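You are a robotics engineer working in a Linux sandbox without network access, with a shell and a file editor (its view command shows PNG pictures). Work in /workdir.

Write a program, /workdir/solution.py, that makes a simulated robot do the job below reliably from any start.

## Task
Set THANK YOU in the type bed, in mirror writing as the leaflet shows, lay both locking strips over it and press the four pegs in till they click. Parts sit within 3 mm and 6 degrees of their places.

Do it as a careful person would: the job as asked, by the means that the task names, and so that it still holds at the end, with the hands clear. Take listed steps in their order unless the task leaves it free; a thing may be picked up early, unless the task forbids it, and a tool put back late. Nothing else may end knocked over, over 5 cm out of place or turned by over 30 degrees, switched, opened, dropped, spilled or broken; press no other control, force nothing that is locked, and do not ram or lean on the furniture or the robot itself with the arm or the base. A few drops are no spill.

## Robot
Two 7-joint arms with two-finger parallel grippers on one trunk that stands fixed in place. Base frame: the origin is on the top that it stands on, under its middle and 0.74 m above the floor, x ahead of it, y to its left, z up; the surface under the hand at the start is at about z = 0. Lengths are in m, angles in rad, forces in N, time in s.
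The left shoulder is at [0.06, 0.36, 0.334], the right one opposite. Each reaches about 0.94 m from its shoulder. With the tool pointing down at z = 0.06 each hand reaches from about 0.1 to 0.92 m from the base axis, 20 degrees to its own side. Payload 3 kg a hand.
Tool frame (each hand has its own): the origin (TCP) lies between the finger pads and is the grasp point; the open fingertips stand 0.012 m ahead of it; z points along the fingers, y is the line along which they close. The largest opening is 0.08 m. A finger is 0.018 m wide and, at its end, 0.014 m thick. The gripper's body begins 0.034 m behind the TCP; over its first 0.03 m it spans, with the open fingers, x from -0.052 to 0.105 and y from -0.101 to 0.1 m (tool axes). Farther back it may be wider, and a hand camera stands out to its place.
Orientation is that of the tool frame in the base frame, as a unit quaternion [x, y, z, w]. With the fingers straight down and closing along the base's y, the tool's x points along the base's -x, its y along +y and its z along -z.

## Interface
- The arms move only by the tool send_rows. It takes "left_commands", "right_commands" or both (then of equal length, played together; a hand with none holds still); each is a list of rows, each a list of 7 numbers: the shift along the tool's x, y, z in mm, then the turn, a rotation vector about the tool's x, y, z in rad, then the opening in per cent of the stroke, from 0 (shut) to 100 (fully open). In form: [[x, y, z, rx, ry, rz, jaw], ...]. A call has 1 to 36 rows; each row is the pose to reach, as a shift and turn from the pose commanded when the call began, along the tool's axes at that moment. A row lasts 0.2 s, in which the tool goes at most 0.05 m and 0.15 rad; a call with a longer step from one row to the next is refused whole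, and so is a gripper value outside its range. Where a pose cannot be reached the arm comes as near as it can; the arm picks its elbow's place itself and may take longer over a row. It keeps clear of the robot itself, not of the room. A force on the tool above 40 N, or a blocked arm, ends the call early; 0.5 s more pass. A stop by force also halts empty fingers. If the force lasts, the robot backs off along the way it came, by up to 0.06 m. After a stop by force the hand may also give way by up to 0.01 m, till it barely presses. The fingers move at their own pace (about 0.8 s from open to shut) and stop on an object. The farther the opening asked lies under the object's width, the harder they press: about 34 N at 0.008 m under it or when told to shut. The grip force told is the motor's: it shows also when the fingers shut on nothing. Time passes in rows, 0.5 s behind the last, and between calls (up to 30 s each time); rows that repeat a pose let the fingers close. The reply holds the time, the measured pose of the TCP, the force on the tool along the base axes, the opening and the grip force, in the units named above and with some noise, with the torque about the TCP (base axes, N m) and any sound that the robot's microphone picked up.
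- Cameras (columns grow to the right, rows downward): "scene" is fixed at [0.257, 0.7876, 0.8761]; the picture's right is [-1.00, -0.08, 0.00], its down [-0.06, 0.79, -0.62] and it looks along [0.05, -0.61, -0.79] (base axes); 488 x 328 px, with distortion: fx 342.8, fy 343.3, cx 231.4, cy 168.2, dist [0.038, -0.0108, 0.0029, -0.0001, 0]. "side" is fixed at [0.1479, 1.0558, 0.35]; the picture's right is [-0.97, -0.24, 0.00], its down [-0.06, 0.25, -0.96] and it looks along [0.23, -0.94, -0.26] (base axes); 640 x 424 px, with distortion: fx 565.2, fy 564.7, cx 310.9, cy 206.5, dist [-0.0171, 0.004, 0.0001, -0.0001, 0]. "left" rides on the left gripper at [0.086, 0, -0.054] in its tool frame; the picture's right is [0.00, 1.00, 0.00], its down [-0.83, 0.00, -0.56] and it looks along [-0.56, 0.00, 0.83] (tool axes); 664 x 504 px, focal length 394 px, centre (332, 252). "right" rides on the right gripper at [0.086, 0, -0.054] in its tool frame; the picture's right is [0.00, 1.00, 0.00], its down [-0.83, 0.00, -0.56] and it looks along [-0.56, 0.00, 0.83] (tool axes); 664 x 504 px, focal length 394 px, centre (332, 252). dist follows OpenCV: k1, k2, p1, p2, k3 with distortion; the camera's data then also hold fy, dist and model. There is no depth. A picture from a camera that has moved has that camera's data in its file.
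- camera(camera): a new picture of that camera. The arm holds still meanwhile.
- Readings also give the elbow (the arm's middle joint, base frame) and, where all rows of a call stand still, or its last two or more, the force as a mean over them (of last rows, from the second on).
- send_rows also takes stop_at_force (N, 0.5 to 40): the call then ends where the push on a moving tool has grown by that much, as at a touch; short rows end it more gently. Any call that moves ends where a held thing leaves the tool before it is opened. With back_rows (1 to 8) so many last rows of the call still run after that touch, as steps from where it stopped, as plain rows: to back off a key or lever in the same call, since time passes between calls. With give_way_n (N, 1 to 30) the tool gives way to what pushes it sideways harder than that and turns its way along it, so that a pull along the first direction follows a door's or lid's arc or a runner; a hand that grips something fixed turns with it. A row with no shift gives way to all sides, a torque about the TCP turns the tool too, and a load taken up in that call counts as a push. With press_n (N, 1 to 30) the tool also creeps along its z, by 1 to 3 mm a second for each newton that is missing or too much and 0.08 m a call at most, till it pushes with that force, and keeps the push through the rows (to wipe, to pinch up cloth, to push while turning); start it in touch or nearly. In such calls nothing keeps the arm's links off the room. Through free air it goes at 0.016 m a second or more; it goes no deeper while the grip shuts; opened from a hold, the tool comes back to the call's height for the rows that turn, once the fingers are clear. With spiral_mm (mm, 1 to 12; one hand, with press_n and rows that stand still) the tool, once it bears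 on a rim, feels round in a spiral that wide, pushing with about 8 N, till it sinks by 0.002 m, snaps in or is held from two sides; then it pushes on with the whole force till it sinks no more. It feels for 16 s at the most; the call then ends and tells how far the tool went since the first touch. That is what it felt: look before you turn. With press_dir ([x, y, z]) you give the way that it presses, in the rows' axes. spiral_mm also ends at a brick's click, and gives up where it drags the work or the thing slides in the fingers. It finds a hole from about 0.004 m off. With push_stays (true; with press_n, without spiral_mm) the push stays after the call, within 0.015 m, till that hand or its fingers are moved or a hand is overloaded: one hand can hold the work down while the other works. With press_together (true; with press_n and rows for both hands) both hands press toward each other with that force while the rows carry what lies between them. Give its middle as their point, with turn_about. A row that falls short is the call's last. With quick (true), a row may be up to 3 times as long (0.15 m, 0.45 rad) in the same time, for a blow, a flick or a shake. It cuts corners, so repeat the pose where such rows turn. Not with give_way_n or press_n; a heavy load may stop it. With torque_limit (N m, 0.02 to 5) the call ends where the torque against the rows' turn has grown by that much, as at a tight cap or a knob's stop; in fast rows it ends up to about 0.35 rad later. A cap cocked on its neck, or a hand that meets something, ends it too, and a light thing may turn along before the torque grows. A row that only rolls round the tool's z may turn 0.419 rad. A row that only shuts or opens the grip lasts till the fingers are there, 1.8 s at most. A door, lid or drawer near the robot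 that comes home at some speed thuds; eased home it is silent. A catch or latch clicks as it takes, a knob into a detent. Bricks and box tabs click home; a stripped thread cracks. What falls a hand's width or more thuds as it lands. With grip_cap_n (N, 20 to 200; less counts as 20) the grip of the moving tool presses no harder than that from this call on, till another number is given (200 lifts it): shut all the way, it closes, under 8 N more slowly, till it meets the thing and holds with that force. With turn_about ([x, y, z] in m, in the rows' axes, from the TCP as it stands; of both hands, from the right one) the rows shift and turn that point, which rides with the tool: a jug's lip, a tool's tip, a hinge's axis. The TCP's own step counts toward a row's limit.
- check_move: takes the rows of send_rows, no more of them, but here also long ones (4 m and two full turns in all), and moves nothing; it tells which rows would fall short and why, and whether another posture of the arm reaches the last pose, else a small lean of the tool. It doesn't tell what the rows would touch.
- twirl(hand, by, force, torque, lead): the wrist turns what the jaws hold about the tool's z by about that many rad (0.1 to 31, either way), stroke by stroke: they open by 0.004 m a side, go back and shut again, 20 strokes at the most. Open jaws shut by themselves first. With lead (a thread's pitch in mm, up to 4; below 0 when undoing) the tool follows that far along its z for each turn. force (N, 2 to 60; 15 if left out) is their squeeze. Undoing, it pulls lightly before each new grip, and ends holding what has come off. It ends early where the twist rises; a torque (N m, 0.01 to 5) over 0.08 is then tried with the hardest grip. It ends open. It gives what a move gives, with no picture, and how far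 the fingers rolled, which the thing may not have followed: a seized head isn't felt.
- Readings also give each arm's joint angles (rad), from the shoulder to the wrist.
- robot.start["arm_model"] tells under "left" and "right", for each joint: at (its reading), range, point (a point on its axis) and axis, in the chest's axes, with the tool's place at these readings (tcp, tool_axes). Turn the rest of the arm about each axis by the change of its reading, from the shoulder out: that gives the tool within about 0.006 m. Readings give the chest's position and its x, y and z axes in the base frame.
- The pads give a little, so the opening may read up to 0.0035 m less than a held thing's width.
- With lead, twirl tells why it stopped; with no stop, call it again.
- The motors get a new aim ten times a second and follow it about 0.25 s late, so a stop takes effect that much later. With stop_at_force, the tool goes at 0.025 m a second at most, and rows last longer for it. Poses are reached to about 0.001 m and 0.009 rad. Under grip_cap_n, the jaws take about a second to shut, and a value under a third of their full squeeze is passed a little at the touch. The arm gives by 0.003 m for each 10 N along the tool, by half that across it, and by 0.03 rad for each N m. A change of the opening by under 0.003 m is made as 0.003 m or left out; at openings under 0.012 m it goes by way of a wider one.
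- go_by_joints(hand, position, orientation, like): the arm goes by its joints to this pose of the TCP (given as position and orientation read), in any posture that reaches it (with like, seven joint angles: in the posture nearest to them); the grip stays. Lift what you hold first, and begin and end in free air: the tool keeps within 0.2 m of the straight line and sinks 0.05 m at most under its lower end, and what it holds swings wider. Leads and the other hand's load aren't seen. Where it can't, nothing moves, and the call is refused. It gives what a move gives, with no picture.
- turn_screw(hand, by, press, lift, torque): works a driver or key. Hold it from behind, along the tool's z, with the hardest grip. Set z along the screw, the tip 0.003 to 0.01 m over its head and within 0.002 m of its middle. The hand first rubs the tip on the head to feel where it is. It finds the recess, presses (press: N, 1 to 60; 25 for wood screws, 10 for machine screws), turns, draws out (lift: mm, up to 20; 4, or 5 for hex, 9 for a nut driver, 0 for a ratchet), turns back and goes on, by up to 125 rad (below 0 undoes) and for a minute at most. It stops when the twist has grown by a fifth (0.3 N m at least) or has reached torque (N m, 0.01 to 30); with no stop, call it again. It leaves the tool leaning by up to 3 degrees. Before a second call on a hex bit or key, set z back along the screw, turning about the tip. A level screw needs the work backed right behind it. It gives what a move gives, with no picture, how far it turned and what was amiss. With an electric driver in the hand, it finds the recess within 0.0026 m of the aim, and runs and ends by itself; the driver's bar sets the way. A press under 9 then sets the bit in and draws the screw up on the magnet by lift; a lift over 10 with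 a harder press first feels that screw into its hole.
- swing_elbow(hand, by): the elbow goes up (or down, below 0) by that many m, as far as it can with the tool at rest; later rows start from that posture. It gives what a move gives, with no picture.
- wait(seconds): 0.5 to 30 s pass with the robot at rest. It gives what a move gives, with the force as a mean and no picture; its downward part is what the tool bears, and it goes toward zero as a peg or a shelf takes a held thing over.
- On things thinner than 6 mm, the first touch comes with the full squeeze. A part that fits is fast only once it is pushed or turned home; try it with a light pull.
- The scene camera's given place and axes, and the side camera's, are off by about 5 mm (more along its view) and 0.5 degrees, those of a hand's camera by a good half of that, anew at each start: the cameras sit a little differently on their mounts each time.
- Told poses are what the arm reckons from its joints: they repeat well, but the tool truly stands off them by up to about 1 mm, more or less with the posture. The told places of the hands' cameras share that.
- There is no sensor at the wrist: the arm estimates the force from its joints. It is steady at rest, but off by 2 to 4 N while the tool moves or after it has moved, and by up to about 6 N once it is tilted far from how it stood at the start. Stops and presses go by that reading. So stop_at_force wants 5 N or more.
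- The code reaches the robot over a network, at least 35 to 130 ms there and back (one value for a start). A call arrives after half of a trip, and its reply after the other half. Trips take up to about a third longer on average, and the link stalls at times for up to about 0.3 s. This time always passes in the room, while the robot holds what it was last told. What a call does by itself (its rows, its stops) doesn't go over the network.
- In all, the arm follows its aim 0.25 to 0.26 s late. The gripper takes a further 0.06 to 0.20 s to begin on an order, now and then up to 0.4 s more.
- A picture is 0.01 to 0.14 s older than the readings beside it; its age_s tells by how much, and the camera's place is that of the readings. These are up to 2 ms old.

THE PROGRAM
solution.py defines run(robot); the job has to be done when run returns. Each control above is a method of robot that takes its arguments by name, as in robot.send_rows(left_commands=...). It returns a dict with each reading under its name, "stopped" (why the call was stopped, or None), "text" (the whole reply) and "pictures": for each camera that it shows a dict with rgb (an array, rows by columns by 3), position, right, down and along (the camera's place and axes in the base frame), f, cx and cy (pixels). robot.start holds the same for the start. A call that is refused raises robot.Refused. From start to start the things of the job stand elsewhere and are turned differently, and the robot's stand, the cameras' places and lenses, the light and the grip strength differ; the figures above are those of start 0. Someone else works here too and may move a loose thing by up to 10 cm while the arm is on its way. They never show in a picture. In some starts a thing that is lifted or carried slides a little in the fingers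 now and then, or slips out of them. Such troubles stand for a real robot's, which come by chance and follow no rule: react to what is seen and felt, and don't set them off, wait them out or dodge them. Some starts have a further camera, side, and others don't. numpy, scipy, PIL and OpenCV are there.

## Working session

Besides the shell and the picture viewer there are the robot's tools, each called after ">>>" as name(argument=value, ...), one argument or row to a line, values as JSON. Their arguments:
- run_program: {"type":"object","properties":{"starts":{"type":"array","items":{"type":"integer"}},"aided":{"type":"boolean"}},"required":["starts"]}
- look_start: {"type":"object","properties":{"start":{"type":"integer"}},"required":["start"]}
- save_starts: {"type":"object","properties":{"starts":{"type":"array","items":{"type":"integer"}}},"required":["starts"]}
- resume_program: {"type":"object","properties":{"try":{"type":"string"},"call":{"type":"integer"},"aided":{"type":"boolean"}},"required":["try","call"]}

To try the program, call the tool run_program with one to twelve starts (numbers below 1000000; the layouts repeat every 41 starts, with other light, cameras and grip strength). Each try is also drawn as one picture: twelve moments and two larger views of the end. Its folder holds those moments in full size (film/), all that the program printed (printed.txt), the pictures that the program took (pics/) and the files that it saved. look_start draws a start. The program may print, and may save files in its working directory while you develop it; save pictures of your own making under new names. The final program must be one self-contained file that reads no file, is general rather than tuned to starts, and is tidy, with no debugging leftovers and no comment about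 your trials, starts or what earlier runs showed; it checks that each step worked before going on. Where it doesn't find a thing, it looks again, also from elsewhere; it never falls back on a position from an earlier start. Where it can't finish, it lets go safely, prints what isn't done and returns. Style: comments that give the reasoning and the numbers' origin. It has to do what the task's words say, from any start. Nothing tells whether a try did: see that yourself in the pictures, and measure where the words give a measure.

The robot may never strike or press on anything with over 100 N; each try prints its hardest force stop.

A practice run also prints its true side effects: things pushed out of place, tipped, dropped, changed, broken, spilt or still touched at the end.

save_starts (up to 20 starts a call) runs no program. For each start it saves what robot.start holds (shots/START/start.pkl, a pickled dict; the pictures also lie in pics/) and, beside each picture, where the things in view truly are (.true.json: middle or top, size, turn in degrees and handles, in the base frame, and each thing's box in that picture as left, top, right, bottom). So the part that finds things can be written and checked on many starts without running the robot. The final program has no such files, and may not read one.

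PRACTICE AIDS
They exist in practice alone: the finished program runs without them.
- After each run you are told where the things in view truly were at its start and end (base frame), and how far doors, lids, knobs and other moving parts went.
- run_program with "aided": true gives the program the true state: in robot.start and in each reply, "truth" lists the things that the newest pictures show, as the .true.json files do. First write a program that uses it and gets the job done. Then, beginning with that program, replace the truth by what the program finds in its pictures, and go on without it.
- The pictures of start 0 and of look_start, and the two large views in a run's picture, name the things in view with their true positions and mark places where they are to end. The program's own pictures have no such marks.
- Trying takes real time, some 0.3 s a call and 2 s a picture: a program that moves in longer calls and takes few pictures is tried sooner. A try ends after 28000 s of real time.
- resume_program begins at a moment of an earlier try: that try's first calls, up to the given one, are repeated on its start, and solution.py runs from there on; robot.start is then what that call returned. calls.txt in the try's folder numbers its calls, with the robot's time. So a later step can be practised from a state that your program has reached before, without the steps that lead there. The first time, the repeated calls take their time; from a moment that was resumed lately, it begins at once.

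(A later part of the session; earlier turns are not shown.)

```bash
cd /workdir && sed -n 1,330p src/p3*
```

```text
# ---------------------------------------------------------------- what the things look like

def hues(rgb):
    """Log ratios red/green and green/blue: they hardly change with light and shade.
    The added 12 keeps the grain of dark pixels down."""
    logs = np.log(rgb + 12)
    return logs[..., 0] - logs[..., 1], logs[..., 1] - logs[..., 2]


# How much of each colour a pair of hues has. Wood lies between (0.1, 0.15) and (0.5, 0.6),
# letters near (1.1, 0.15), pink (0.55, -0.1), green (-0.9, 0.1), brass (0.4, 1.2), grey (0, 0).
COLOURS = {"red": (1, -0.75), "pink": (1, -1.4), "green": (-1, 0), "brass": (0, 1),
           "wood": (0.7, 0.7), "grey": (-0.7, -0.7)}


def colour(rgb, name):
    if name == "dark":
        return -np.log(rgb.mean(-1) + 12)
    (first, second), weights = hues(rgb), COLOURS[name]
    return weights[0] * first + weights[1] * second


def coloured(rgb, name):
    """The pixels that have a part's colour."""
    amount = colour(rgb, name)
    if name == "brass":   # warm light takes the wood close to brass, so compare with the wood
        mask = amount > np.median(amount[amount > min(0.15, amount.mean())]) + 0.25
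    elif name == "pink":
        mask = (amount > 0.25) & (hues(rgb)[1] < 0.08)
    else:
        mask = amount > {"red": 0.27, "green": 0.35}[name]
    return cv2.morphologyEx(mask.astype(np.uint8), cv2.MORPH_CLOSE, np.ones((3, 3))) > 0


# A shape is a union of convex pieces (arrays of corners) that stands out by one colour.
Shape = namedtuple("Shape", "colour pieces")


def corners_of(box):
    return apply(box.pose, list(itertools.product(*np.outer(box.half + box.pad, (-1, 1)))))


def arc(angles, middle, height):
    return [(np.cos(a), middle + height * np.sin(a)) for a in np.radians(angles)]


# Middle lines of the mirrored letters, in half widths and half heights. E and L are spares.
LETTER_HALF, STROKE_RADIUS = np.array([6.7 * MM, 8.7 * MM]), 1.55 * MM
STROKES = {
    "T": [[(-1, 1), (1, 1)], [(0, 1), (0, -1)]],
    "H": [[(-1, -1), (-1, 1)], [(1, -1), (1, 1)], [(-1, 0), (1, 0)]],
    "A": [[(-1, -1), (0, 1), (1, -1)], [(-0.7, -0.42), (0.7, -0.42)]],
    "N": [[(-1, 1), (-1, -1), (1, 1), (1, -1)]],
    "K": [[(1, -1), (1, 1)], [(1, -0.15), (-0.9, 1)], [(0.3, 0.2), (-1, -1)]],
    "Y": [[(-1, 1), (0, 0), (1, 1)], [(0, 0), (0, -1)]],
    "O": [arc(range(0, 361, 30), 0, 1)],
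    "U": [[(-1, 1), *arc(range(180, 361, 30), -0.3, 0.7), (1, 1)]],
    "E": [[(-0.85, 1), (1, 1), (1, -1), (-0.85, -1)], [(1, 0), (-0.47, 0)]],
    "L": [[(0.9, 1), (0.9, -1), (-0.8, -1)]],
}
HALF_TURN_ALIKE = ("H", "N", "O", "long", "short")


def letter_shape(letter):
    return Shape("red", [np.vstack([disc(STROKE_RADIUS, (BODY[2], BLOCK_TOP), *LETTER_HALF * end, 12)
                                    for end in ends])
                         for line in STROKES[letter] for ends in zip(line, line[1:])])


def strip_shape(row):
    """Two rails, a bar between each two windows, and two end plates with round corners.
    Only the top face: the walls lie in the shade."""
    heights, end, corner = [STRIP_THICK], STRIP_LENGTH[row] / 2, 4 * MM
    middles, rail = [x for x, _ in pocket_places(row)], (STRIP_WIDTH - WINDOW[1]) / 2
    pieces = [slab((PITCH - WINDOW[0], STRIP_WIDTH - MM), heights, x + PITCH / 2)
              for x in middles[:-1]]
    for sign in (-1, 1):
        pieces.append(slab((2 * middles[-1] + PITCH, rail), heights, 0,
                           sign * (STRIP_WIDTH - rail) / 2))
        pieces.append(np.vstack(
            [slab((0, STRIP_WIDTH), heights, sign * (middles[-1] + WINDOW[0] / 2))]
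            + [disc(corner, heights, sign * (end - corner), y * (STRIP_WIDTH / 2 - corner), 12)
               for y in (-1, 1)]))
    return Shape("green" if row == "long" else "pink", pieces)


BEVEL = 1.5 * MM
SHAPES = {name: letter_shape(name) for name in STROKES} | {row: strip_shape(row) for row in ROW_Y}
HEAD_FACE = disc(HEAD_RADIUS - BEVEL, [PEG_HALF])
HEAD_CAP = np.vstack([HEAD_FACE, disc(HEAD_RADIUS, [PEG_HALF - BEVEL])])
SHAPES["peg"] = Shape("brass", [
    np.vstack([HEAD_CAP, disc(HEAD_RADIUS, [0])]),
    np.vstack([disc(SHANK_RADIUS, (MM, BEVEL - PEG_HALF)), disc(SHANK_RADIUS - BEVEL, [-PEG_HALF])])])
# A peg mirrors the strips, so over the bed any change of colour counts as an edge. Seen from the
# head's end its outline fits two slants; the rims of the head's bevel tell them apart.
PEG_RIMS = [Shape("any", [HEAD_FACE]), Shape("any", [HEAD_CAP])]
PEG_HEAD = [Shape("any", SHAPES["peg"].pieces[:1]), *PEG_RIMS]
WHOLE_PEG = [Shape("any", SHAPES["peg"].pieces), *PEG_RIMS]
BLOCK_WOOD = Shape("wood", [   # the foot has a 2 mm chamfer that leads it into its pocket
    np.vstack([slab(FOOT, (2 * MM, FOOT[2])), slab(np.array(FOOT) - 4 * MM, [0])]),
    np.vstack([slab(BODY, (MM, BODY[2] - BEVEL)), slab(np.array(BODY) - 2 * BEVEL, [BODY[2]])])])
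BED_SHAPES = [Shape("dark", [slab(POCKET_SIZE, [BED_TOP], *place[:2, 3])
                             for place in LETTER_PLACE.values()]),
              Shape("brass", [disc(SOCKET_RADII[1], (BED_TOP, SOCKET_TOP), *place[:2, 3])
                              for place in PEG_PLACES])]
LEAFLET_SHAPE = Shape("grey", [apply(turn("x", -LEAFLET_LEAN),
                                     slab((LEAFLET_WIDTH, 0), (0.002, 0.3)))])


# ---------------------------------------------------------------- pictures

class View:
    """A picture from a hand's camera."""

    def __init__(self, picture, arm):
        self.rgb = cv2.GaussianBlur(picture["rgb"].astype(np.float32), (0, 0), 0.7)
        self.arm, self.tool, self.fingers = arm, arm.pose, arm.fingers()
        self.links = np.vstack([arm.spheres()[:7], arm.other.spheres()])   # what may be in the way
        self.focal = picture["f"]
        self.centre = np.array([picture["cx"], picture["cy"]]) - 0.5   # as an array index
        self.told = shift(*picture["position"])
        axes = np.array([picture["right"], picture["down"], picture["along"]]).T
        self.told[:3, :3] = Rotation.from_matrix(axes).as_matrix()

    @property
    def pose(self):
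        return self.told @ self.arm.mount

    def pixels(self, local):
        """Where points given in the camera's frame appear."""
        return self.focal * local[..., :2] / np.maximum(local[..., 2:], 1e-3) + self.centre

    def project(self, points):
        return self.pixels(apply(inverse(self.pose), points))

    def ground(self, pixels, height):
        """The points at this height that these pixels show; far off, above the horizon."""
        pose, offsets = self.pose, (np.atleast_2d(pixels) - self.centre) / self.focal
        rays = np.c_[offsets, np.ones(len(offsets))] @ pose[:3, :3].T
        return pose[:3, 3] + rays * (height - pose[2, 3]) / np.minimum(rays[:, 2:], -0.05)

    def distance(self, point):
        return np.linalg.norm(point - self.pose[:3, 3])

    def sample(self, image, pixels):
        return cv2.remap(image, pixels.astype(np.float32), None, cv2.INTER_LINEAR,
                         borderMode=cv2.BORDER_REPLICATE)

    def paint(self, pieces, grow):
        """A mask of the picture's rim and of convex pieces given in the base frame."""
        mask = np.zeros(self.rgb.shape[:2], np.uint8)
        for piece in pieces:
            hull = cv2.convexHull(np.clip(self.project(piece), -1e4, 1e4).astype(np.float32))
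            cv2.fillConvexPoly(mask, np.round(hull * 16).astype(np.int32), 1, shift=4)
        mask[[0, -1]] = mask[:, [0, -1]] = 1
        return cv2.dilate(mask, np.ones((2 * grow + 1,) * 2, np.uint8)) > 0

    @cached_property
    def hidden(self):
        return self.paint(self.fingers, grow=5)

    def clear(self, pixels, hidden=None):
        """Which of these pixels are in the picture and not covered by the fingers, or the given mask."""
        hidden = self.hidden if hidden is None else hidden
        index = np.clip(np.round(pixels), 0, np.array(hidden.shape[::-1]) - 1).astype(int)
        return ~hidden[index[..., 1], index[..., 0]]

    def shows(self, spots, table):
        """On which of these spots of the table a part would be in plain view."""
        eye = self.pose[:3, 3]
        corners = spots[:, None] + slab((0.04, 0.04), (0, BLOCK_TOP))
        distances = np.linalg.norm(eye - spots, axis=1)
        return (self.clear(self.project(corners)).all(1) & (distances < min(0.5, 1.5 * eye[2]))
                & Obstacles(table.tall_solids(), self.links).let_see(eye, spots + [0, 0, 0.01]))

    def blobs(self, mask, height, areas):
        """Patches of the mask whose area, if they lie at this height, is in the given range:
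        their pixels and the points that those show."""
        count, labels, stats, middles = cv2.connectedComponentsWithStats(
            (mask & ~self.hidden).astype(np.uint8))
        for label in np.flatnonzero(stats[1:, cv2.CC_STAT_AREA] >= 8) + 1:
            distance = self.distance(self.ground(middles[label], height)[0])
            # A pixel near the picture's rim takes in a smaller angle.
            pixel_area = self.focal / np.linalg.norm([*middles[label] - self.centre, self.focal]) ** 3
            if areas[0] < stats[label, cv2.CC_STAT_AREA] * pixel_area * distance ** 2 < areas[1]:
                left, top, width, rows = stats[label, :4]
                pixels = np.argwhere(labels[top:top + rows, left:left + width] == label)
                pixels = pixels[:, ::-1] + [left, top]
                yield pixels, self.ground(pixels, height)


# ---------------------------------------------------------------- fitting outlines

def outline(view, pieces, pose):
    """Points of a shape that lie on its outline in the picture, and the outward directions
    there. The pose is the shape's in the camera's frame."""
    points, normals, owners, sides = [], [], [], []
    for number, piece in enumerate(pieces):
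        local = apply(pose, piece)
        if local[:, 2].min() < 0.02:
            continue
        pixels = view.pixels(local)
        ring = cv2.convexHull(pixels.astype(np.float32), returnPoints=False)[:, 0]
        following = np.roll(ring, -1)
        runs = pixels[following] - pixels[ring]
        lengths = np.linalg.norm(runs, axis=1) + 1e-9
        outward = runs[:, ::-1] * [1, -1] / lengths[:, None]
        ends = np.cumsum(lengths)
        marks = np.arange(0.5, ends[-1], np.clip(ends[-1] / 40, 2, 7))
        side = np.searchsorted(ends, marks)
        share = 1 - (ends[side] - marks) / lengths[side]
        points.append(piece[ring[side]] + share[:, None] * (piece[following] - piece[ring])[side])
        normals.append(outward[side])
        owners.append(np.full(len(side), number))
        sides.append((number, outward, (outward * pixels[ring]).sum(1)))
    if not points:
        return np.zeros((0, 3)), np.zeros((0, 2))
    points, normals, owners = np.vstack(points), np.vstack(normals), np.concatenate(owners)
    beside = view.pixels(apply(pose, points)) + 1.5 * normals
    keep = np.ones(len(points), bool)
    for number, outward, levels in sides:
        keep &= (owners == number) | ((beside @ outward.T - levels).max(1) > 0)
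    return points[keep], normals[keep]


def find_edges(view, shape, pose, reach, hidden):
    """Look across the outline, up to `reach` pixels each way, for where the colour ends.
    Returns the points, their directions, the edges' pixels and whether each was found."""
    points, normals = outline(view, shape.pieces, pose)
    pixels = view.pixels(apply(pose, points))
    visible = view.clear(pixels, hidden)
    points, normals, pixels = points[visible], normals[visible], pixels[visible]
    if not len(points):
        return points, normals, pixels, np.zeros(0, bool)
    steps = np.arange(-reach - 3, reach + 3.1, 0.5)
    profiles = view.sample(view.rgb, pixels[:, None] + steps[:, None] * normals[:, None])
    if shape.colour == "any":
        drops = np.linalg.norm(gaussian_filter1d(np.log(profiles + 12), 1.6, axis=1, order=1), axis=2)
    else:
        amounts = colour(profiles, shape.colour)
        if shape.colour in ("green", "pink"):   # a strip's walls differ from its top by shade alone
            amounts *= profiles.mean(2) / 130
        drops = -2 * gaussian_filter1d(amounts, 1.6, axis=1, order=1)
    peaks = (drops >= np.roll(drops, 1, 1)) & (drops >= np.roll(drops, -1, 1))
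    best = (drops * peaks * (abs(steps) <= reach) * np.exp(-0.5 * (steps / reach) ** 2)).argmax(1)
    each = np.arange(len(points))
    found = (drops[each, best] > 0.025) & (abs(steps[best]) <= reach)
    # Log colours put a blurred edge too far to the dark side; plain values place it fairly.
    slopes = gaussian_filter1d(profiles, 1.6, axis=1, order=1)
    strength = (slopes * slopes[each, best][:, None]).sum(2)
    best = (strength * (abs(steps - steps[best, None]) <= 1)).argmax(1).clip(1, len(steps) - 2)
    before, at, after = (strength[each, best + k] for k in (-1, 0, 1))
    fraction = (0.5 * (before - after) / np.minimum(before - 2 * at + after, -1e-9)).clip(-1, 1)
    return points, normals, pixels + (steps[best] + 0.5 * fraction)[:, None] * normals, found


# agreement: the share of the visible outline that lies on an edge; seen: its length in points.
Fit = namedtuple("Fit", "pose agreement seen")


def adjust(views, shapes, placing, spread, reach, covering=None):
    """Least squares for the numbers that placing(numbers, view) turns into the thing's pose in
    the camera's frame. They start at 0 and are expected within `spread`. The search narrows
    from `reach` (m) down to 2 pixels. The pieces that cover the thing are the fingers, unless
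    others are given. Returns the numbers, the agreement and the points seen."""
    spread = np.asarray(spread, float)
    free, numbers = np.flatnonzero(spread), np.zeros(len(spread))
    hidden = [view.hidden if covering is None else view.paint(covering, 4) for view in views]
    for share in (1, 0.6, 0.3, 0.15, 0):
        edges = []
        for view, mask in zip(views, hidden):
            pose = placing(numbers, view)
            per_metre = view.focal / np.linalg.norm(pose[:3, 3])
            width = max(2.0, round(share * reach * per_metre))
            parts = zip(*(find_edges(view, shape, pose, width, mask) for shape in shapes))
            edges.append((view, *map(np.concatenate, parts), width, per_metre))
        found = np.concatenate([edge[4] for edge in edges])
        widths, scales = (np.concatenate([np.full(len(edge[4]), edge[k]) for edge in edges])
                          for k in (5, 6))
        if found.sum() < 8:
            return numbers, 0.0, len(found)

        def misses(numbers):
            return np.concatenate([
                ((view.pixels(apply(placing(numbers, view), points)) - pixels) * normals).sum(1)
                for view, points, normals, pixels, *_ in edges])

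        miss = misses(numbers)
        slopes = np.array([(misses(numbers + 1e-5 * np.eye(len(spread))[k]) - miss) / 1e-5
                           for k in free]).T
        step = np.zeros(len(free))
        for _ in range(5):
            # Neighbouring points err alike, so each counts as if it were off by 1.5 pixels.
            weights = found / (1 + ((miss + slopes @ step) / (0.3 * widths)) ** 2) / 1.5 ** 2
            step = -np.linalg.solve(slopes.T * weights @ slopes + np.diag(spread[free] ** -2.0),
                                    slopes.T * weights @ miss + numbers[free] / spread[free] ** 2)
        numbers[free] += step
    close = abs(misses(numbers)) < np.maximum(1.0, 0.35 * MM * scales)
    return numbers, (found & close).mean(), len(found)


ON_TABLE = (0.01, 0.01, 0, 0, 0, 0.3)


def fit(views, shapes, pose, spread=ON_TABLE, reach=3 * MM, axes=None, covering=None):
    """Refine a pose. Its shifts and turns count along the given axes, or the base's."""
    frame = np.eye(4) if axes is None else axes.copy()
    frame[:3, 3] = pose[:3, 3]
    rest = inverse(frame) @ pose
    cameras = {view: inverse(view.pose) @ frame for view in views}
    twist, agreement, seen = adjust(
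        views, shapes, lambda twist, view: cameras[view] @ from_twist(twist) @ rest,
        spread, reach, covering)
    return Fit(frame @ from_twist(twist) @ rest, agreement, seen)


def best_fit(fits):
    return max(fits, key=lambda fit: fit.agreement, default=Fit(None, 0.0, 0))


def fit_bed_near(view, bed):
    """The rows of pockets have many false fits, so several starts are tried."""
    starts = ((0, 0), (-0.01, 0), (0.01, 0), (0, -0.01), (0, 0.01))
    return best_fit(fit([view], BED_SHAPES, bed @ shift(x, y), reach=8 * MM) for x, y in starts)


def fit_mount(arm, views, bed):
    """The camera's mount (off by some 3 mm and 0.3 degrees) and the bed's pose, together."""
```

```bash
cd /workdir && sed -n 331,620p src/p3*
```

```text
    def placing(numbers, view):
        return (inverse(view.told @ arm.mount @ from_twist(numbers[:6]))
                @ bed @ from_twist(numbers[6:]))

    def misses(numbers):
        return np.concatenate([numbers / spread] + [
            (view.pixels(apply(placing(numbers, view), sockets)) - seen).ravel() / 2
            for view, seen in sightings])

    # First so that the bed lies where each picture alone has it, then edge by edge.
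    spread = np.array([4 * MM] * 3 + [0.008] * 3 + [0.01, 0.01, 0.3 * MM, 0.001, 0.001, 0.05])
    sockets = np.array([place[:3, 3] for place in PEG_PLACES])
    sightings = [(view, view.project(apply(fit_bed_near(view, bed).pose, sockets)))
                 for view in views]
    rough = least_squares(misses, np.zeros(12), x_scale=spread, loss="soft_l1").x
    fine, agreement, seen = adjust(views, BED_SHAPES, lambda more, view: placing(rough + more, view),
                                   spread, 3 * MM)
    arm.mount = arm.mount @ from_twist((rough + fine)[:6])
    return Fit(bed @ from_twist((rough + fine)[6:]), agreement, seen)


# ---------------------------------------------------------------- finding things

def rectangle(points):
    """Pose (x along the long side) and size of the smallest rectangle round these points."""
    (x, y), size, angle = cv2.minAreaRect((points[:, :2] / MM).astype(np.float32))
    return flat(x * MM, y * MM, (angle + 90 * (size[1] > size[0])) * DEG), np.sort(size)[::-1] * MM


def find_bed(view):
    """A grey patch of the bed's size that has its pockets and sockets."""
    grey = (colour(view.rgb, "wood") < 0.1) & (colour(view.rgb, "green") < 0.35)
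    grey &= view.rgb.mean(2) < 190
    grey = cv2.morphologyEx(grey.astype(np.uint8), cv2.MORPH_OPEN, np.ones((3, 3))) > 0
    fits = []
    for _, points in view.blobs(grey, BED_TOP, (0.008, 0.045)):
        pose, size = rectangle(points)
        if (abs(size - BED_SIZE) < 0.045).all():
            fits += [fit_bed_near(view, pose @ turn("z", half)) for half in (0, np.pi)]
    return best_fit(fit for fit in fits if fit.seen > 200)


def find_leaflet(views, bed):
    """The leaflet stands beyond the bed and faces it: search for pale paper on wood."""
    along = np.linspace(-0.195, 0.195, 14)
    rim = [(x, 0, 0.009, x, -0.012, 0) for x in along]
    rim += [(s * 0.203, 0, z, s * 0.225, 0, z) for s in (-1, 1) for z in (0.02, 0.04, 0.06)]
    lean = turn("x", -LEAFLET_LEAN)
    pairs = np.stack([apply(lean, np.array(rim)[:, :3]), np.array(rim)[:, 3:]], axis=1)
    pairs[len(along):, 1] = apply(lean, pairs[len(along):, 1])
    poses = np.array([bed @ flat(x, y, yaw * DEG) for x in np.arange(-0.25, 0.251, 0.01)
                      for y in np.arange(0.14, 0.4, 0.006) for yaw in range(-12, 13, 2)])
    points = np.einsum("nij,pj->npi", poses[:, :3, :3], pairs.reshape(-1, 3)) + poses[:, None, :3, 3]
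    scores = np.zeros(len(poses))
    for view in views:
        pixels = view.project(points)
        wood = view.sample(colour(view.rgb, "wood").clip(0.1, 0.3), pixels).reshape(len(poses), -1, 2)
        visible = view.clear(pixels).reshape(len(poses), -1, 2).all(2)
        scores += ((wood[..., 1] - wood[..., 0]) * visible).sum(1)
    return fit(views, [LEAFLET_SHAPE], poses[scores.argmax()], reach=8 * MM)


def find_rack(views):
    """Four dark holes in wood, 40 mm apart, in a row."""
    for view in views:
        light = view.rgb.mean(2)
        around = cv2.medianBlur(view.rgb.astype(np.uint8), 31).astype(np.float32)
        dark = (light < 0.5 * around.mean(2)) & (colour(around, "wood") > 0.15)
        holes = np.array([points.mean(0)[:2] for _, points
                          in view.blobs(dark, RACK_SIZE[2], (20 * MM ** 2, 110 * MM ** 2))])
        for a, b in itertools.combinations(holes, 2):
            if (abs(np.linalg.norm(b - a) - 120 * MM) < 4 * MM
                    and cdist([a + (b - a) / 3, b + (a - b) / 3], holes).min(1).max() < 3 * MM):
                return flat(*(a + b) / 2, np.arctan2(*(b - a)[::-1]))
    return None


PATCH = np.stack(np.meshgrid(*[np.arange(-16, 16.1, 0.8) * MM] * 2), axis=-1)


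def unit_rows(rows):
    rows = rows - rows.mean(-1, keepdims=True)
    return rows / (np.linalg.norm(rows, axis=-1, keepdims=True) + 1e-9)


@cache
def letter_templates():
    """Each letter at every 6 degrees on PATCH, centred on its ink: letters, the blocks' poses
    on the patch, and the pictures as unit rows."""
    letters, poses, rows, grid = [], [], [], PATCH.reshape(-1, 2)
    for letter, lines in STROKES.items():
        ink = np.vstack([np.linspace(a, b, 24) for line in lines for a, b in zip(line, line[1:])])
        ink = ink * LETTER_HALF
        middle = grid[cdist(grid, ink).min(1) < STROKE_RADIUS].mean(0)
        for yaw in np.arange(0, 360, 6) * DEG:
            pose = turn("z", yaw) @ shift(*-middle)
            inked = ink @ pose[:2, :2].T + pose[:2, 3]
            letters.append(letter)
            poses.append(pose)
            rows.append((0.5 + (STROKE_RADIUS - cdist(grid, inked).min(1)) / (2 * MM)).clip(0, 1))
    return letters, poses, unit_rows(np.array(rows))


Sighting = namedtuple("Sighting", "name pose agreement distance")


def sight_blocks(view):
    red = colour(view.rgb, "red")
    letters, poses, templates = letter_templates()
    height = BLOCK_TOP - MM
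    for _, points in view.blobs(coloured(view.rgb, "red"), height, (35 * MM ** 2, 330 * MM ** 2)):
        middle = points.mean(0)
        if np.linalg.norm(points - middle, axis=1).max() > 19 * MM:
            continue
        patch = view.project(middle + np.dstack([PATCH, 0 * PATCH[..., 0]]))
        likeness = templates @ unit_rows(view.sample(red.clip(0.05, 0.7), patch).ravel())
        ranked = np.argsort(-likeness)
        rivals = [next(k for k in ranked if letters[k] == letter)
                  for letter in list(dict.fromkeys(letters[k] for k in ranked[:40]))[:2]]
        fits = [(letters[k], fit([view], [SHAPES[letters[k]]], shift(*middle[:2]) @ poses[k],
                                 reach=1.5 * MM), likeness[k])
                for k in rivals if likeness[k] > max(0.55, likeness.max() - 0.08)]
        if fits:
            letter, found, _ = max(fits, key=lambda each: each[1].agreement + each[2])
            yield letter, found


def sight_strips(view):
    for row in ROW_Y:
        mask = coloured(view.rgb, SHAPES[row].colour)
        for _, points in view.blobs(mask, STRIP_THICK, (0.0012, 0.008)):
            pose, size = rectangle(points)
            missing = STRIP_LENGTH[row] - size[0]
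            if -0.018 < missing < 0.45 * STRIP_LENGTH[row] and abs(size[1] - STRIP_WIDTH) < 0.018:
                # One end may be hidden or out of the picture.
                yield row, best_fit(fit([view], [SHAPES[row]], pose @ shift(x), reach=4 * MM)
                                    for x in (0, -missing / 2, missing / 2))


def sight_pegs(view):
    """A peg lies on its head's rim with its axis level, or stands on either end."""
    rests = [flat(0, 0, yaw * DEG, HEAD_RADIUS) @ turn("y", np.pi / 2) for yaw in range(0, 360, 15)]
    rests += [shift(z=PEG_HALF) @ turn("x", over) for over in (0, np.pi)]
    # The peg's outline has its middle 3.5 mm inside the head.
    middles = [apply(rest, (0, 0, 3.5 * MM)) for rest in rests]
    for pixels, _ in view.blobs(coloured(view.rgb, "brass"), HEAD_RADIUS, (90 * MM ** 2, 520 * MM ** 2)):
        poses = [shift(*view.ground(pixels.mean(0), middle[2])[0] - middle) @ rest
                 for rest, middle in zip(rests, middles)]

        def overlap(pose):
            hulls = [cv2.convexHull(view.project(apply(pose, piece)).astype(np.float32))
                     for piece in SHAPES["peg"].pieces]
            corner = pixels.min(0) - 20
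            drawn = np.zeros((np.ptp(pixels, axis=0) + 41)[::-1], np.uint8)
            for hull in hulls:
                cv2.fillConvexPoly(drawn, np.round(hull - corner).astype(np.int32), 1)
            shared = drawn[tuple((pixels - corner).T[::-1])].sum()
            return shared / (drawn.sum() + len(pixels) - shared)

        yield "peg", best_fit(fit([view], [SHAPES["peg"]], pose, reach=2.5 * MM)
                              for pose in sorted(poses, key=overlap)[-2:])


def in_plain_view(view, name, pose):
    """A part that is cut off may pass for another. Half of a strip is enough, though."""
    points = apply(pose, np.vstack(SHAPES[name].pieces))
    return view.clear(view.project(points)).mean() > (0.45 if name in ROW_Y else 0.97)


def sight_parts(view, table):
    """The loose parts that a picture shows resting on the table. Prints on the leaflet and the
    wall are told by the line of sight, and so is what is in the bed."""
    tall, sightings = Obstacles(table.tall_solids()), []
    # True fits agree along some three quarters of the outline or more, less for shiny pegs.
    for finder, least in ((sight_blocks, 0.75), (sight_strips, 0.7), (sight_pegs, 0.6)):
        for name, found in finder(view):
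            place = found.pose[:3, 3] + [0, 0, BLOCK_TOP * (name in STROKES)]
            over_bed = apply(inverse(table.bed), view.ground(view.project(place), place[2] + 0.012))
            if (found.agreement > least and view.distance(place) < 0.52
                    and tall.let_see(view.pose[:3, 3], place) and in_plain_view(view, name, found.pose)
                    and (abs(over_bed[0, :2]) > np.array(BED_SIZE) / 2).any()):
                sightings.append(Sighting(name, found.pose, found.agreement, view.distance(place)))
    return sightings


# ---------------------------------------------------------------- finding a fallen part

def stray_colour(view, name, table):
    """Two masks: the part's colour where no known thing accounts for it, and what can't be
    judged because a known thing of a like colour is in the way."""
    like = {"peg": ["peg"], "long": []}.get(name, [*STROKES, "short"])
    pieces = [apply(part.pose, piece) for part in table.parts if part.name in like
              for piece in SHAPES[part.name].pieces]
    pieces.append(corners_of(leaflet_solids(table.leaflet)[0]))
    if name == "peg":
        pieces += [apply(table.bed, piece) for piece in BED_SHAPES[1].pieces]
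    in_front = [piece for piece in pieces if apply(inverse(view.pose), piece)[:, 2].min() > 0.01]
    masked = view.hidden | view.paint(in_front, grow=5)
    return coloured(view.rgb, SHAPES[name].colour) & ~masked, masked


def stray_spots(view, name, table):
    """Pixels at the middles of patches that could be this part, the largest patch first."""
    tall, least = Obstacles(table.tall_solids()), {"peg": 70, "long": 900, "short": 600}.get(name, 8)
    patches = view.blobs(stray_colour(view, name, table)[0], 0.02, (least * MM ** 2, 0.008))
    return [pixels.mean(0) for pixels, points in sorted(patches, key=lambda each: -len(each[0]))
            if view.distance(points.mean(0)) < 0.6 and tall.let_see(view.pose[:3, 3], points.mean(0))]


def search_pose(views, name, spot, table):
    """The pose of a part that may lie any way up and on anything, from pictures taken all round
    it. The first picture has it at the pixel `spot`."""
    random, shape = np.random.default_rng(0), SHAPES[name]
    sizes = np.array([np.linalg.norm(np.ptp(piece, axis=0)) for piece in shape.pieces])
    chosen = random.choice(len(sizes), 120, p=sizes / sizes.sum())
    cloud = np.array([random.dirichlet((1, 1)) @ random.choice(shape.pieces[k], 2) for k in chosen])
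    span = np.linalg.norm(cloud - cloud.mean(0), axis=1).max()
    masks = [stray_colour(view, name, table) for view in views]

    def near(view, mask, point, radius):
        pixels = np.argwhere(mask)[:, ::-1]
        reach = radius * view.focal / view.distance(point)
        return pixels[np.linalg.norm(pixels - view.project(point), axis=1) < reach]

    # Its height is where the other pictures have most of the colour.
    middle = max((views[0].ground(spot, height)[0] for height in np.arange(0, 0.08, 0.003)),
                 key=lambda point: sum(len(near(view, mask, point, 0.8 * span))
                                       for view, (mask, _) in zip(views, masks)))
    evidence = []
    for view, (mask, masked) in zip(views, masks):
        pixels = near(view, mask, middle, 1.7 * span)
        to_colour = cv2.distanceTransform((~mask).astype(np.uint8), cv2.DIST_L2, 3)
        evidence.append((view, to_colour * ~masked, len(pixels),
                         random.choice(pixels, 30) if len(pixels) else pixels))
    solid_points = Part(name, None).points()

    def misfit(poses):
        """How far the shape is from the colour and the colour from the shape, in m."""
        points = cloud @ poses[:, :3, :3].transpose(0, 2, 1) + poses[:, None, :3, 3]
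        lowest = (poses[:, 2, :3] @ solid_points.T).min(1) + poses[:, 2, 3]
        total = np.maximum(-3 * MM - lowest, 0)
        for view, to_colour, count, samples in evidence:
            scale, pixels = view.distance(middle) / view.focal, view.project(points)
            shown = np.ones(pixels.shape[:2], bool)
            if name in STROKES:   # seen from behind, the body hides most of its letter
                eye = ((view.pose[:3, 3] - poses[:, None, :3, 3]) @ poses[:, :3, :3])
                share = (cloud[:, 2] - BODY[2]) / np.maximum(cloud[:, 2] - eye[..., 2], 1e-6)
                crossing = cloud[:, :2] + share[..., None] * (eye[..., :2] - cloud[:, :2])
                shown = (abs(crossing) > np.array(BODY[:2]) / 2 - BEVEL / 2).any(-1)
            limit = span / 3
            total += (np.minimum(view.sample(to_colour, pixels) * scale, limit) * shown).mean(1)
            if count:
                pixels = np.where(shown[..., None], pixels, 1e4).astype(np.float32)
                squares = ((pixels ** 2).sum(2)[..., None] - 2 * pixels @ samples.T.astype(np.float32)
                           ).min(1) + (samples ** 2).sum(1)
                total += (np.minimum(np.sqrt(abs(squares)) * scale, limit).mean(1)
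                          * min(1.0, count * scale ** 2 / (0.8 * span ** 2)))
        return total

    def placed(turns, middles):
        poses = np.tile(np.eye(4), (len(middles), 1, 1))
        poses[:, :3, :3] = turns.as_matrix()
        poses[:, :3, 3] = middles - turns.apply(cloud.mean(0))
        return poses

    # 4000 attitudes are some 15 degrees apart; the best are then improved by ever smaller jolts.
    poses = placed(Rotation.from_quat(random.normal(size=(4000, 4))), np.tile(middle, (4000, 1)))
    costs = np.concatenate([misfit(some) for some in np.split(poses, 8)])
    results = []
    for pose in poses[np.argsort(costs)[:16]]:
        for jolt in 0.8 ** np.arange(12):
            steps = jolt * random.normal(size=(40, 6)) * (np.arange(40) > 0)[:, None]
            tries = placed(Rotation.from_rotvec(0.2 * steps[:, :3]) * Rotation.from_matrix(pose[:3, :3]),
                           apply(pose, cloud.mean(0)) + span / 5 * steps[:, 3:])
            costs = misfit(tries)
            pose = tries[costs.argmin()]
        results.append((costs.min(), pose))
    results.sort(key=lambda result: result[0])
    fits = []
    for cost, pose in results:
        facing = [view for view in views if name not in STROKES
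                  or pose[:3, 2] @ (view.pose[:3, 3] - middle) > 0.15 * view.distance(middle)]
        if facing and cost < 1.3 * results[0][0]:
            found = fit(facing, [shape], pose, (3 * MM,) * 3 + (0.15,) * 3, 2.5 * MM)
            # Pictures from different postures disagree by a millimetre, so each is judged alone.
            alone = [fit([view], [shape], found.pose, (MM,) * 3 + (0.03,) * 3, 1.5 * MM)
                     for view in facing]
            fits.append(found._replace(agreement=np.mean([each.agreement for each in alone])))
    return best_fit(fits)
```

```bash
cd /workdir && cat src/p4*
```

```text
# ---------------------------------------------------------------- choosing grasps

# hold: which end the pads take. "top" and "bottom" come along the part's axis, "upper" and
# "lower" from the side; those four leave the other end free for the other hand. "skew" takes
# the part any way round, only to get it out of a corner.
# tool: the tool's pose in the part's frame; square: the same without any slant.
# width: the part's, between the pads; opening: the jaws', on the way in and out.
Grasp = namedtuple("Grasp", "hold tool square width opening")

# The TCP's height on the part's axis, and the part's size there. The pads reach 12 mm ahead and
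# 9 mm to the side, so each hold stays 1.5 to 4 mm from the next step in the part or the table.
HEAD, SHANK = (2 * HEAD_RADIUS,) * 2, (2 * SHANK_RADIUS,) * 2
HOLDS = {
    "block": {"top": (30 * MM, BODY), "upper": (26 * MM, BODY),
              "bottom": (0, FOOT), "lower": (5 * MM, FOOT)},
    "peg": {"top": (14.5 * MM, HEAD), "upper": (10.5 * MM, HEAD),
            "bottom": (-14.5 * MM, SHANK), "lower": (-11 * MM, SHANK)},
    "strip": {"top": (14 * MM, (None, STRIP_WIDTH))},
}
HOLD_PITCH = {"top": 0, "upper": np.pi / 2, "bottom": np.pi, "lower": -np.pi / 2}
OPPOSITE = {"lower": "top", "bottom": "upper"}
# Pitches of the hand in degrees. At -35 its camera, at 60 its back comes down to the table.
PITCHES = (0, 15, -12, 30, -25, 42, -35, 49, 54, 60)


def slanted(hold, square, width, pitch=0, room=11 * MM):
    """The hand leans about the pads' middle, 5 mm ahead of the TCP. A slanted finger's corner
    reaches lower, so the hand stays back by as much."""
    ahead, pitch = 5 * MM, pitch * DEG
    back = (FINGER_TIP - ahead) * (np.cos(pitch) - 1) + 9 * MM * abs(np.sin(pitch))
    tool = square @ shift(z=ahead - back) @ turn("y", pitch) @ shift(z=-ahead)
    return Grasp(hold, tool, square, width, width + room)


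@cache
def grasps(kind):
    """Square grasps, and slanted ones that keep the hand's body off something tall."""
    yaws = {"block": range(0, 360, 90), "peg": range(0, 360, 10), "strip": (0, 180)}[kind]
    offsets = (0, -0.03, 0.03, -0.06, 0.06) if kind == "strip" else (0,)
    result = []
    for (hold, (height, size)), yaw, x in itertools.product(HOLDS[kind].items(), yaws, offsets):
        square = tool_pose((x, 0, height), yaw * DEG, HOLD_PITCH[hold])
        width = size[yaw % 180 == 0]
        if hold in ("upper", "lower"):
            square = square @ shift(z=-5 * MM)   # the fingertips end 2 mm above the table
        result += [slanted(hold, square, width, pitch)
                   for pitch in (PITCHES if hold in ("top", "upper") else [0])]
        if (kind, hold) == ("peg", "lower"):     # so shallow that the hand clears set letters
            result.append(slanted(hold, square @ shift(z=-3.6 * MM), width))
    return result


def skew_grasps(part):
    """Grasps from any side round whatever of the part stands highest, and for a strip also
    by a bar between two windows, with the hand along the strip."""
    if part.kind == "strip":
        for (x, _), yaw, pitch in itertools.product(pocket_places(part.name)[1:], (-90, 90), PITCHES):
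            square = tool_pose((x - PITCH / 2, 0, 14 * MM), yaw * DEG)
            yield slanted("skew", square, PITCH - WINDOW[0], pitch, 7 * MM)
    points = apply(part.pose, part.points())
    top = points[:, 2].max()
    points = points[points[:, 2] > top - 18 * MM]
    # The shallow grip is for a part that lies on something.
    heights = {max(top - depth, 14 * MM) for depth in (7 * MM, 2.5 * MM)}
    for yaw, height in itertools.product(np.arange(0, 360, 15) * DEG, heights):
        frame = turn("z", yaw)
        x, y, _ = apply(inverse(frame), points).T
        # The pads go between the two places where they will first touch.
        touch = (x[y > y.max() - MM].mean() + x[y < y.min() + MM].mean()) / 2
        square = inverse(part.pose) @ frame @ tool_pose((touch, (y.max() + y.min()) / 2, height))
        if np.ptp(y) < 0.06:
            yield from (slanted("skew", square, np.ptp(y), pitch) for pitch in PITCHES)


def slant(grasp):
    return np.arccos(np.clip(grasp.tool[:3, 2] @ grasp.square[:3, 2], -1, 1))


def hover(tool, height=0.052):
    """Back along the fingers, and up as far as it takes for them to clear all blocks."""
    return shift(z=height * (1 + tool[2, 2])) @ tool @ shift(z=-height)


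def alike(part, place):
    """The poses that can't be told from this one."""
    turns = 36 if part.kind == "peg" else 2 if part.name in HALF_TURN_ALIKE else 1
    return [place @ turn("z", 2 * np.pi * k / turns) for k in range(turns)]


class Planner:
    """Finds grasps and poses that the arms can reach without touching anything else."""

    def __init__(self, job, part, place):
        self.arms, self.table, self.part, self.place = job.arms, job.table, part, place
        top = solid(np.eye(4), (4.0, 4.0, -MM), -1.0)
        self.others, self.points = Obstacles(self.table.solids(without=[part])), part.points()
        self.obstacles = Obstacles(self.table.solids(without=[part]) + [top])
        self.stand, self.room = Obstacles(self.table.stand), job.arms[0].travel_obstacles()
        self.known = {}

    def fits(self, arm, tool, opening, swung=False, room=1.5 * MM):
        """Whether the arm reaches this pose, and the hand has room there and on the way in."""
        hand = hand_spheres(opening)
        return (all(self.obstacles.gap(moved_spheres(hover(tool, height), hand)) > room
                    for height in (0, 0.02, 0.052))
                and not arm.has_failed(tool)
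                and arm.posture(self.room, hover(tool), tool, swung) is not None)

    def cramped(self, tool):
        """Close to the stand the robot's own guard may have the last word."""
        return self.stand.gap(moved_spheres(tool, HAND_SPHERES)) < 0.02

    def setting(self, arm, grasp):
        """The place, turned as suits, that this arm can bring the part to in this grasp."""
        # Across their other side, blocks leave no room for the fingers between them.
        if grasp.hold != "top" or slant(grasp) > 0.01 or grasp.width == BODY[0]:
            return None
        places = alike(self.part, self.place)
        if self.part.kind == "peg":   # the fingers best close across the row
            ease = [abs((place @ grasp.tool)[0, 1]) for place in places]
        else:
            ease = [0] * len(places)
        ranked = sorted(range(len(places)),
                        key=lambda k: ease[k] + 0.1 * arm.strain(arm.bed @ places[k] @ grasp.tool))
        return next((places[k] for k in ranked
                     if self.fits(arm, arm.bed @ places[k] @ grasp.tool, grasp.width + 7 * MM)), None)

    def leads_on(self, arm, grasp):
        """Whether this grasp leads to the place, or to a handover that helps."""
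        if (self.part.kind, grasp.hold) == ("peg", "lower"):   # an upright peg can't be put down
            arm, grasp = arm.other, grasps("peg")[0]
        key = arm, id(grasp)
            self.known[key] = grasp.hold in OPPOSITE or self.setting(arm, grasp) is not None

    def pickings(self, pose, choices, onward=False, most_lean=62 * DEG, spare=0.0, swung=False):
        """(arm, grasp) that can take a part at this pose, the easiest first."""
        pairs = [(arm, grasp) for grasp in choices for arm in self.arms
                 if lean(pose @ grasp.square) < min(most_lean, 48 * DEG)
                 and lean(pose @ grasp.tool) < most_lean]

        def cost(arm, grasp):
            """A strip held off its middle hangs askew; a skew grasp is surest narrow and deep."""
            tool = pose @ grasp.tool
            return (arm.strain(tool) + 5 * abs(grasp.square[0, 3]) * (self.part.kind == "strip")
                    + 30 * (grasp.width + tool[2, 3]) * (grasp.hold == "skew"))

        return ((arm, grasp) for arm, grasp in sorted(pairs, key=lambda pair: cost(*pair))
                if (not onward or self.leads_on(arm, grasp))
                and self.fits(arm, pose @ grasp.tool, grasp.opening + spare, swung))

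    def picking(self):
        """The best (arm, grasp) for the part where it lies."""
        pose, choices = self.part.pose, grasps(self.part.kind)
        square = [grasp for grasp in choices if slant(grasp) < 0.01]
        skew = list(skew_grasps(self.part))
        pair = (next(self.pickings(pose, square, onward=True), None)
                or next(self.pickings(pose, choices), None)
                or next(self.pickings(pose, skew), None)
                or next(self.pickings(pose, choices + skew, swung=True), None))
        if pair is None:
            raise Unreachable(f"no hand can get at {self.part}")
        return pair

    def clearance(self, pose):
        """How far the part would be from all other things at this pose."""
        return self.others.distances(apply(pose, self.points)).min()

    def resting(self, arm):
        """A free spot for the held part, from which it can be taken on to its place."""
        square = arm.grasp.square
        points = apply(tool_pose((0, 0, 0)) @ inverse(square), self.points)
        height = -points[:, 2].min()
        # Round the bed, on the robot's side of the leaflet: there is nothing but parts there.
        front = (inverse(self.table.bed) @ self.table.leaflet)[1, 3] - 0.05
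        spots = [(self.table.bed @ shift(x, y))[:2, 3] for x in np.arange(-0.39, 0.4, 0.03)
                 for y in np.arange(front, -0.2, -0.03)]
        spots.sort(key=lambda spot: np.linalg.norm(spot - arm.pose[:2, 3]))
        choices = [grasp for grasp in grasps(self.part.kind) if slant(grasp) < 0.01]
        for clearance, onward in ((0.03, True), (0.015, True), (0.02, False)):
            for spot in spots:
                if self.others.gap(as_spheres([(*spot, 0.01)], 0.009 + clearance)) < 0:
                    continue
                for yaw in heading(self.table.bed) + np.arange(8) * np.pi / 4:
                    pose = tool_pose((*spot, height), yaw) @ inverse(square)
                    tool = pose @ inverse(arm.in_hand)
                    if (self.clearance(pose) > clearance
                            and not self.cramped(tool) and self.fits(arm, tool, arm.width + 0.02)
                            and (not onward or any(
                                not self.cramped(pose @ grasp.tool)
                                for _, grasp in self.pickings(pose, choices, True, 0.1, 0.01)))):
                        return pose
        raise Setback(f"there is no free spot for {self.part}")

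    def meeting(self, giver):
        """The giver's pose and the taker's grasp for a handover. The hands form a V, back to
        back, which leaves their cameras on the outside."""
        taker, hold = giver.other, OPPOSITE[giver.grasp.hold]
        facing = turn("y", np.pi / 2) @ turn("z", np.pi)
        grasp = min((each for each in grasps(self.part.kind) if each.hold == hold),
                    key=lambda each: apart(giver.in_hand @ each.tool, facing)[1] + slant(each))
        bed = Obstacles([solid(self.table.bed, (*BED_SIZE, 1.0))])
        places = [(x, y, z, yaw) for z in (0.11, 0.17, 0.24) for yaw in (0, -20, 20, -40)
                  for x in (0.42, 0.38, 0.34, 0.46, 0.3, 0.26) for y in (0, -0.07, 0.07, 0.14)]
        # A part that falls here should not fall into the bed.
        places.sort(key=lambda place: bed.gap(as_spheres([place[:3]])) < 0.03)
        hand = hand_spheres(0.04)
        for *place, yaw in places:
            giving = tool_pose(place, (yaw - 90 * giver.outward) * DEG, -45 * DEG)
            taking = giving @ giver.in_hand @ grasp.tool
            # The giver backs off afterwards, the taker comes up from behind.
            back = shift(z=-0.07)
            moves = [(giver, giving, giving @ back), (taker, taking @ back, taking)]
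            if all(not arm.has_failed(first) and not arm.has_failed(last)
                   and min(self.room.gap(moved_spheres(pose, hand)) for pose in (first, last)) > 15 * MM
                   and arm.posture(self.room, first, last) is not None for arm, first, last in moves):
                return giving, grasp
        raise Setback("there is no room for the hands to meet")
```

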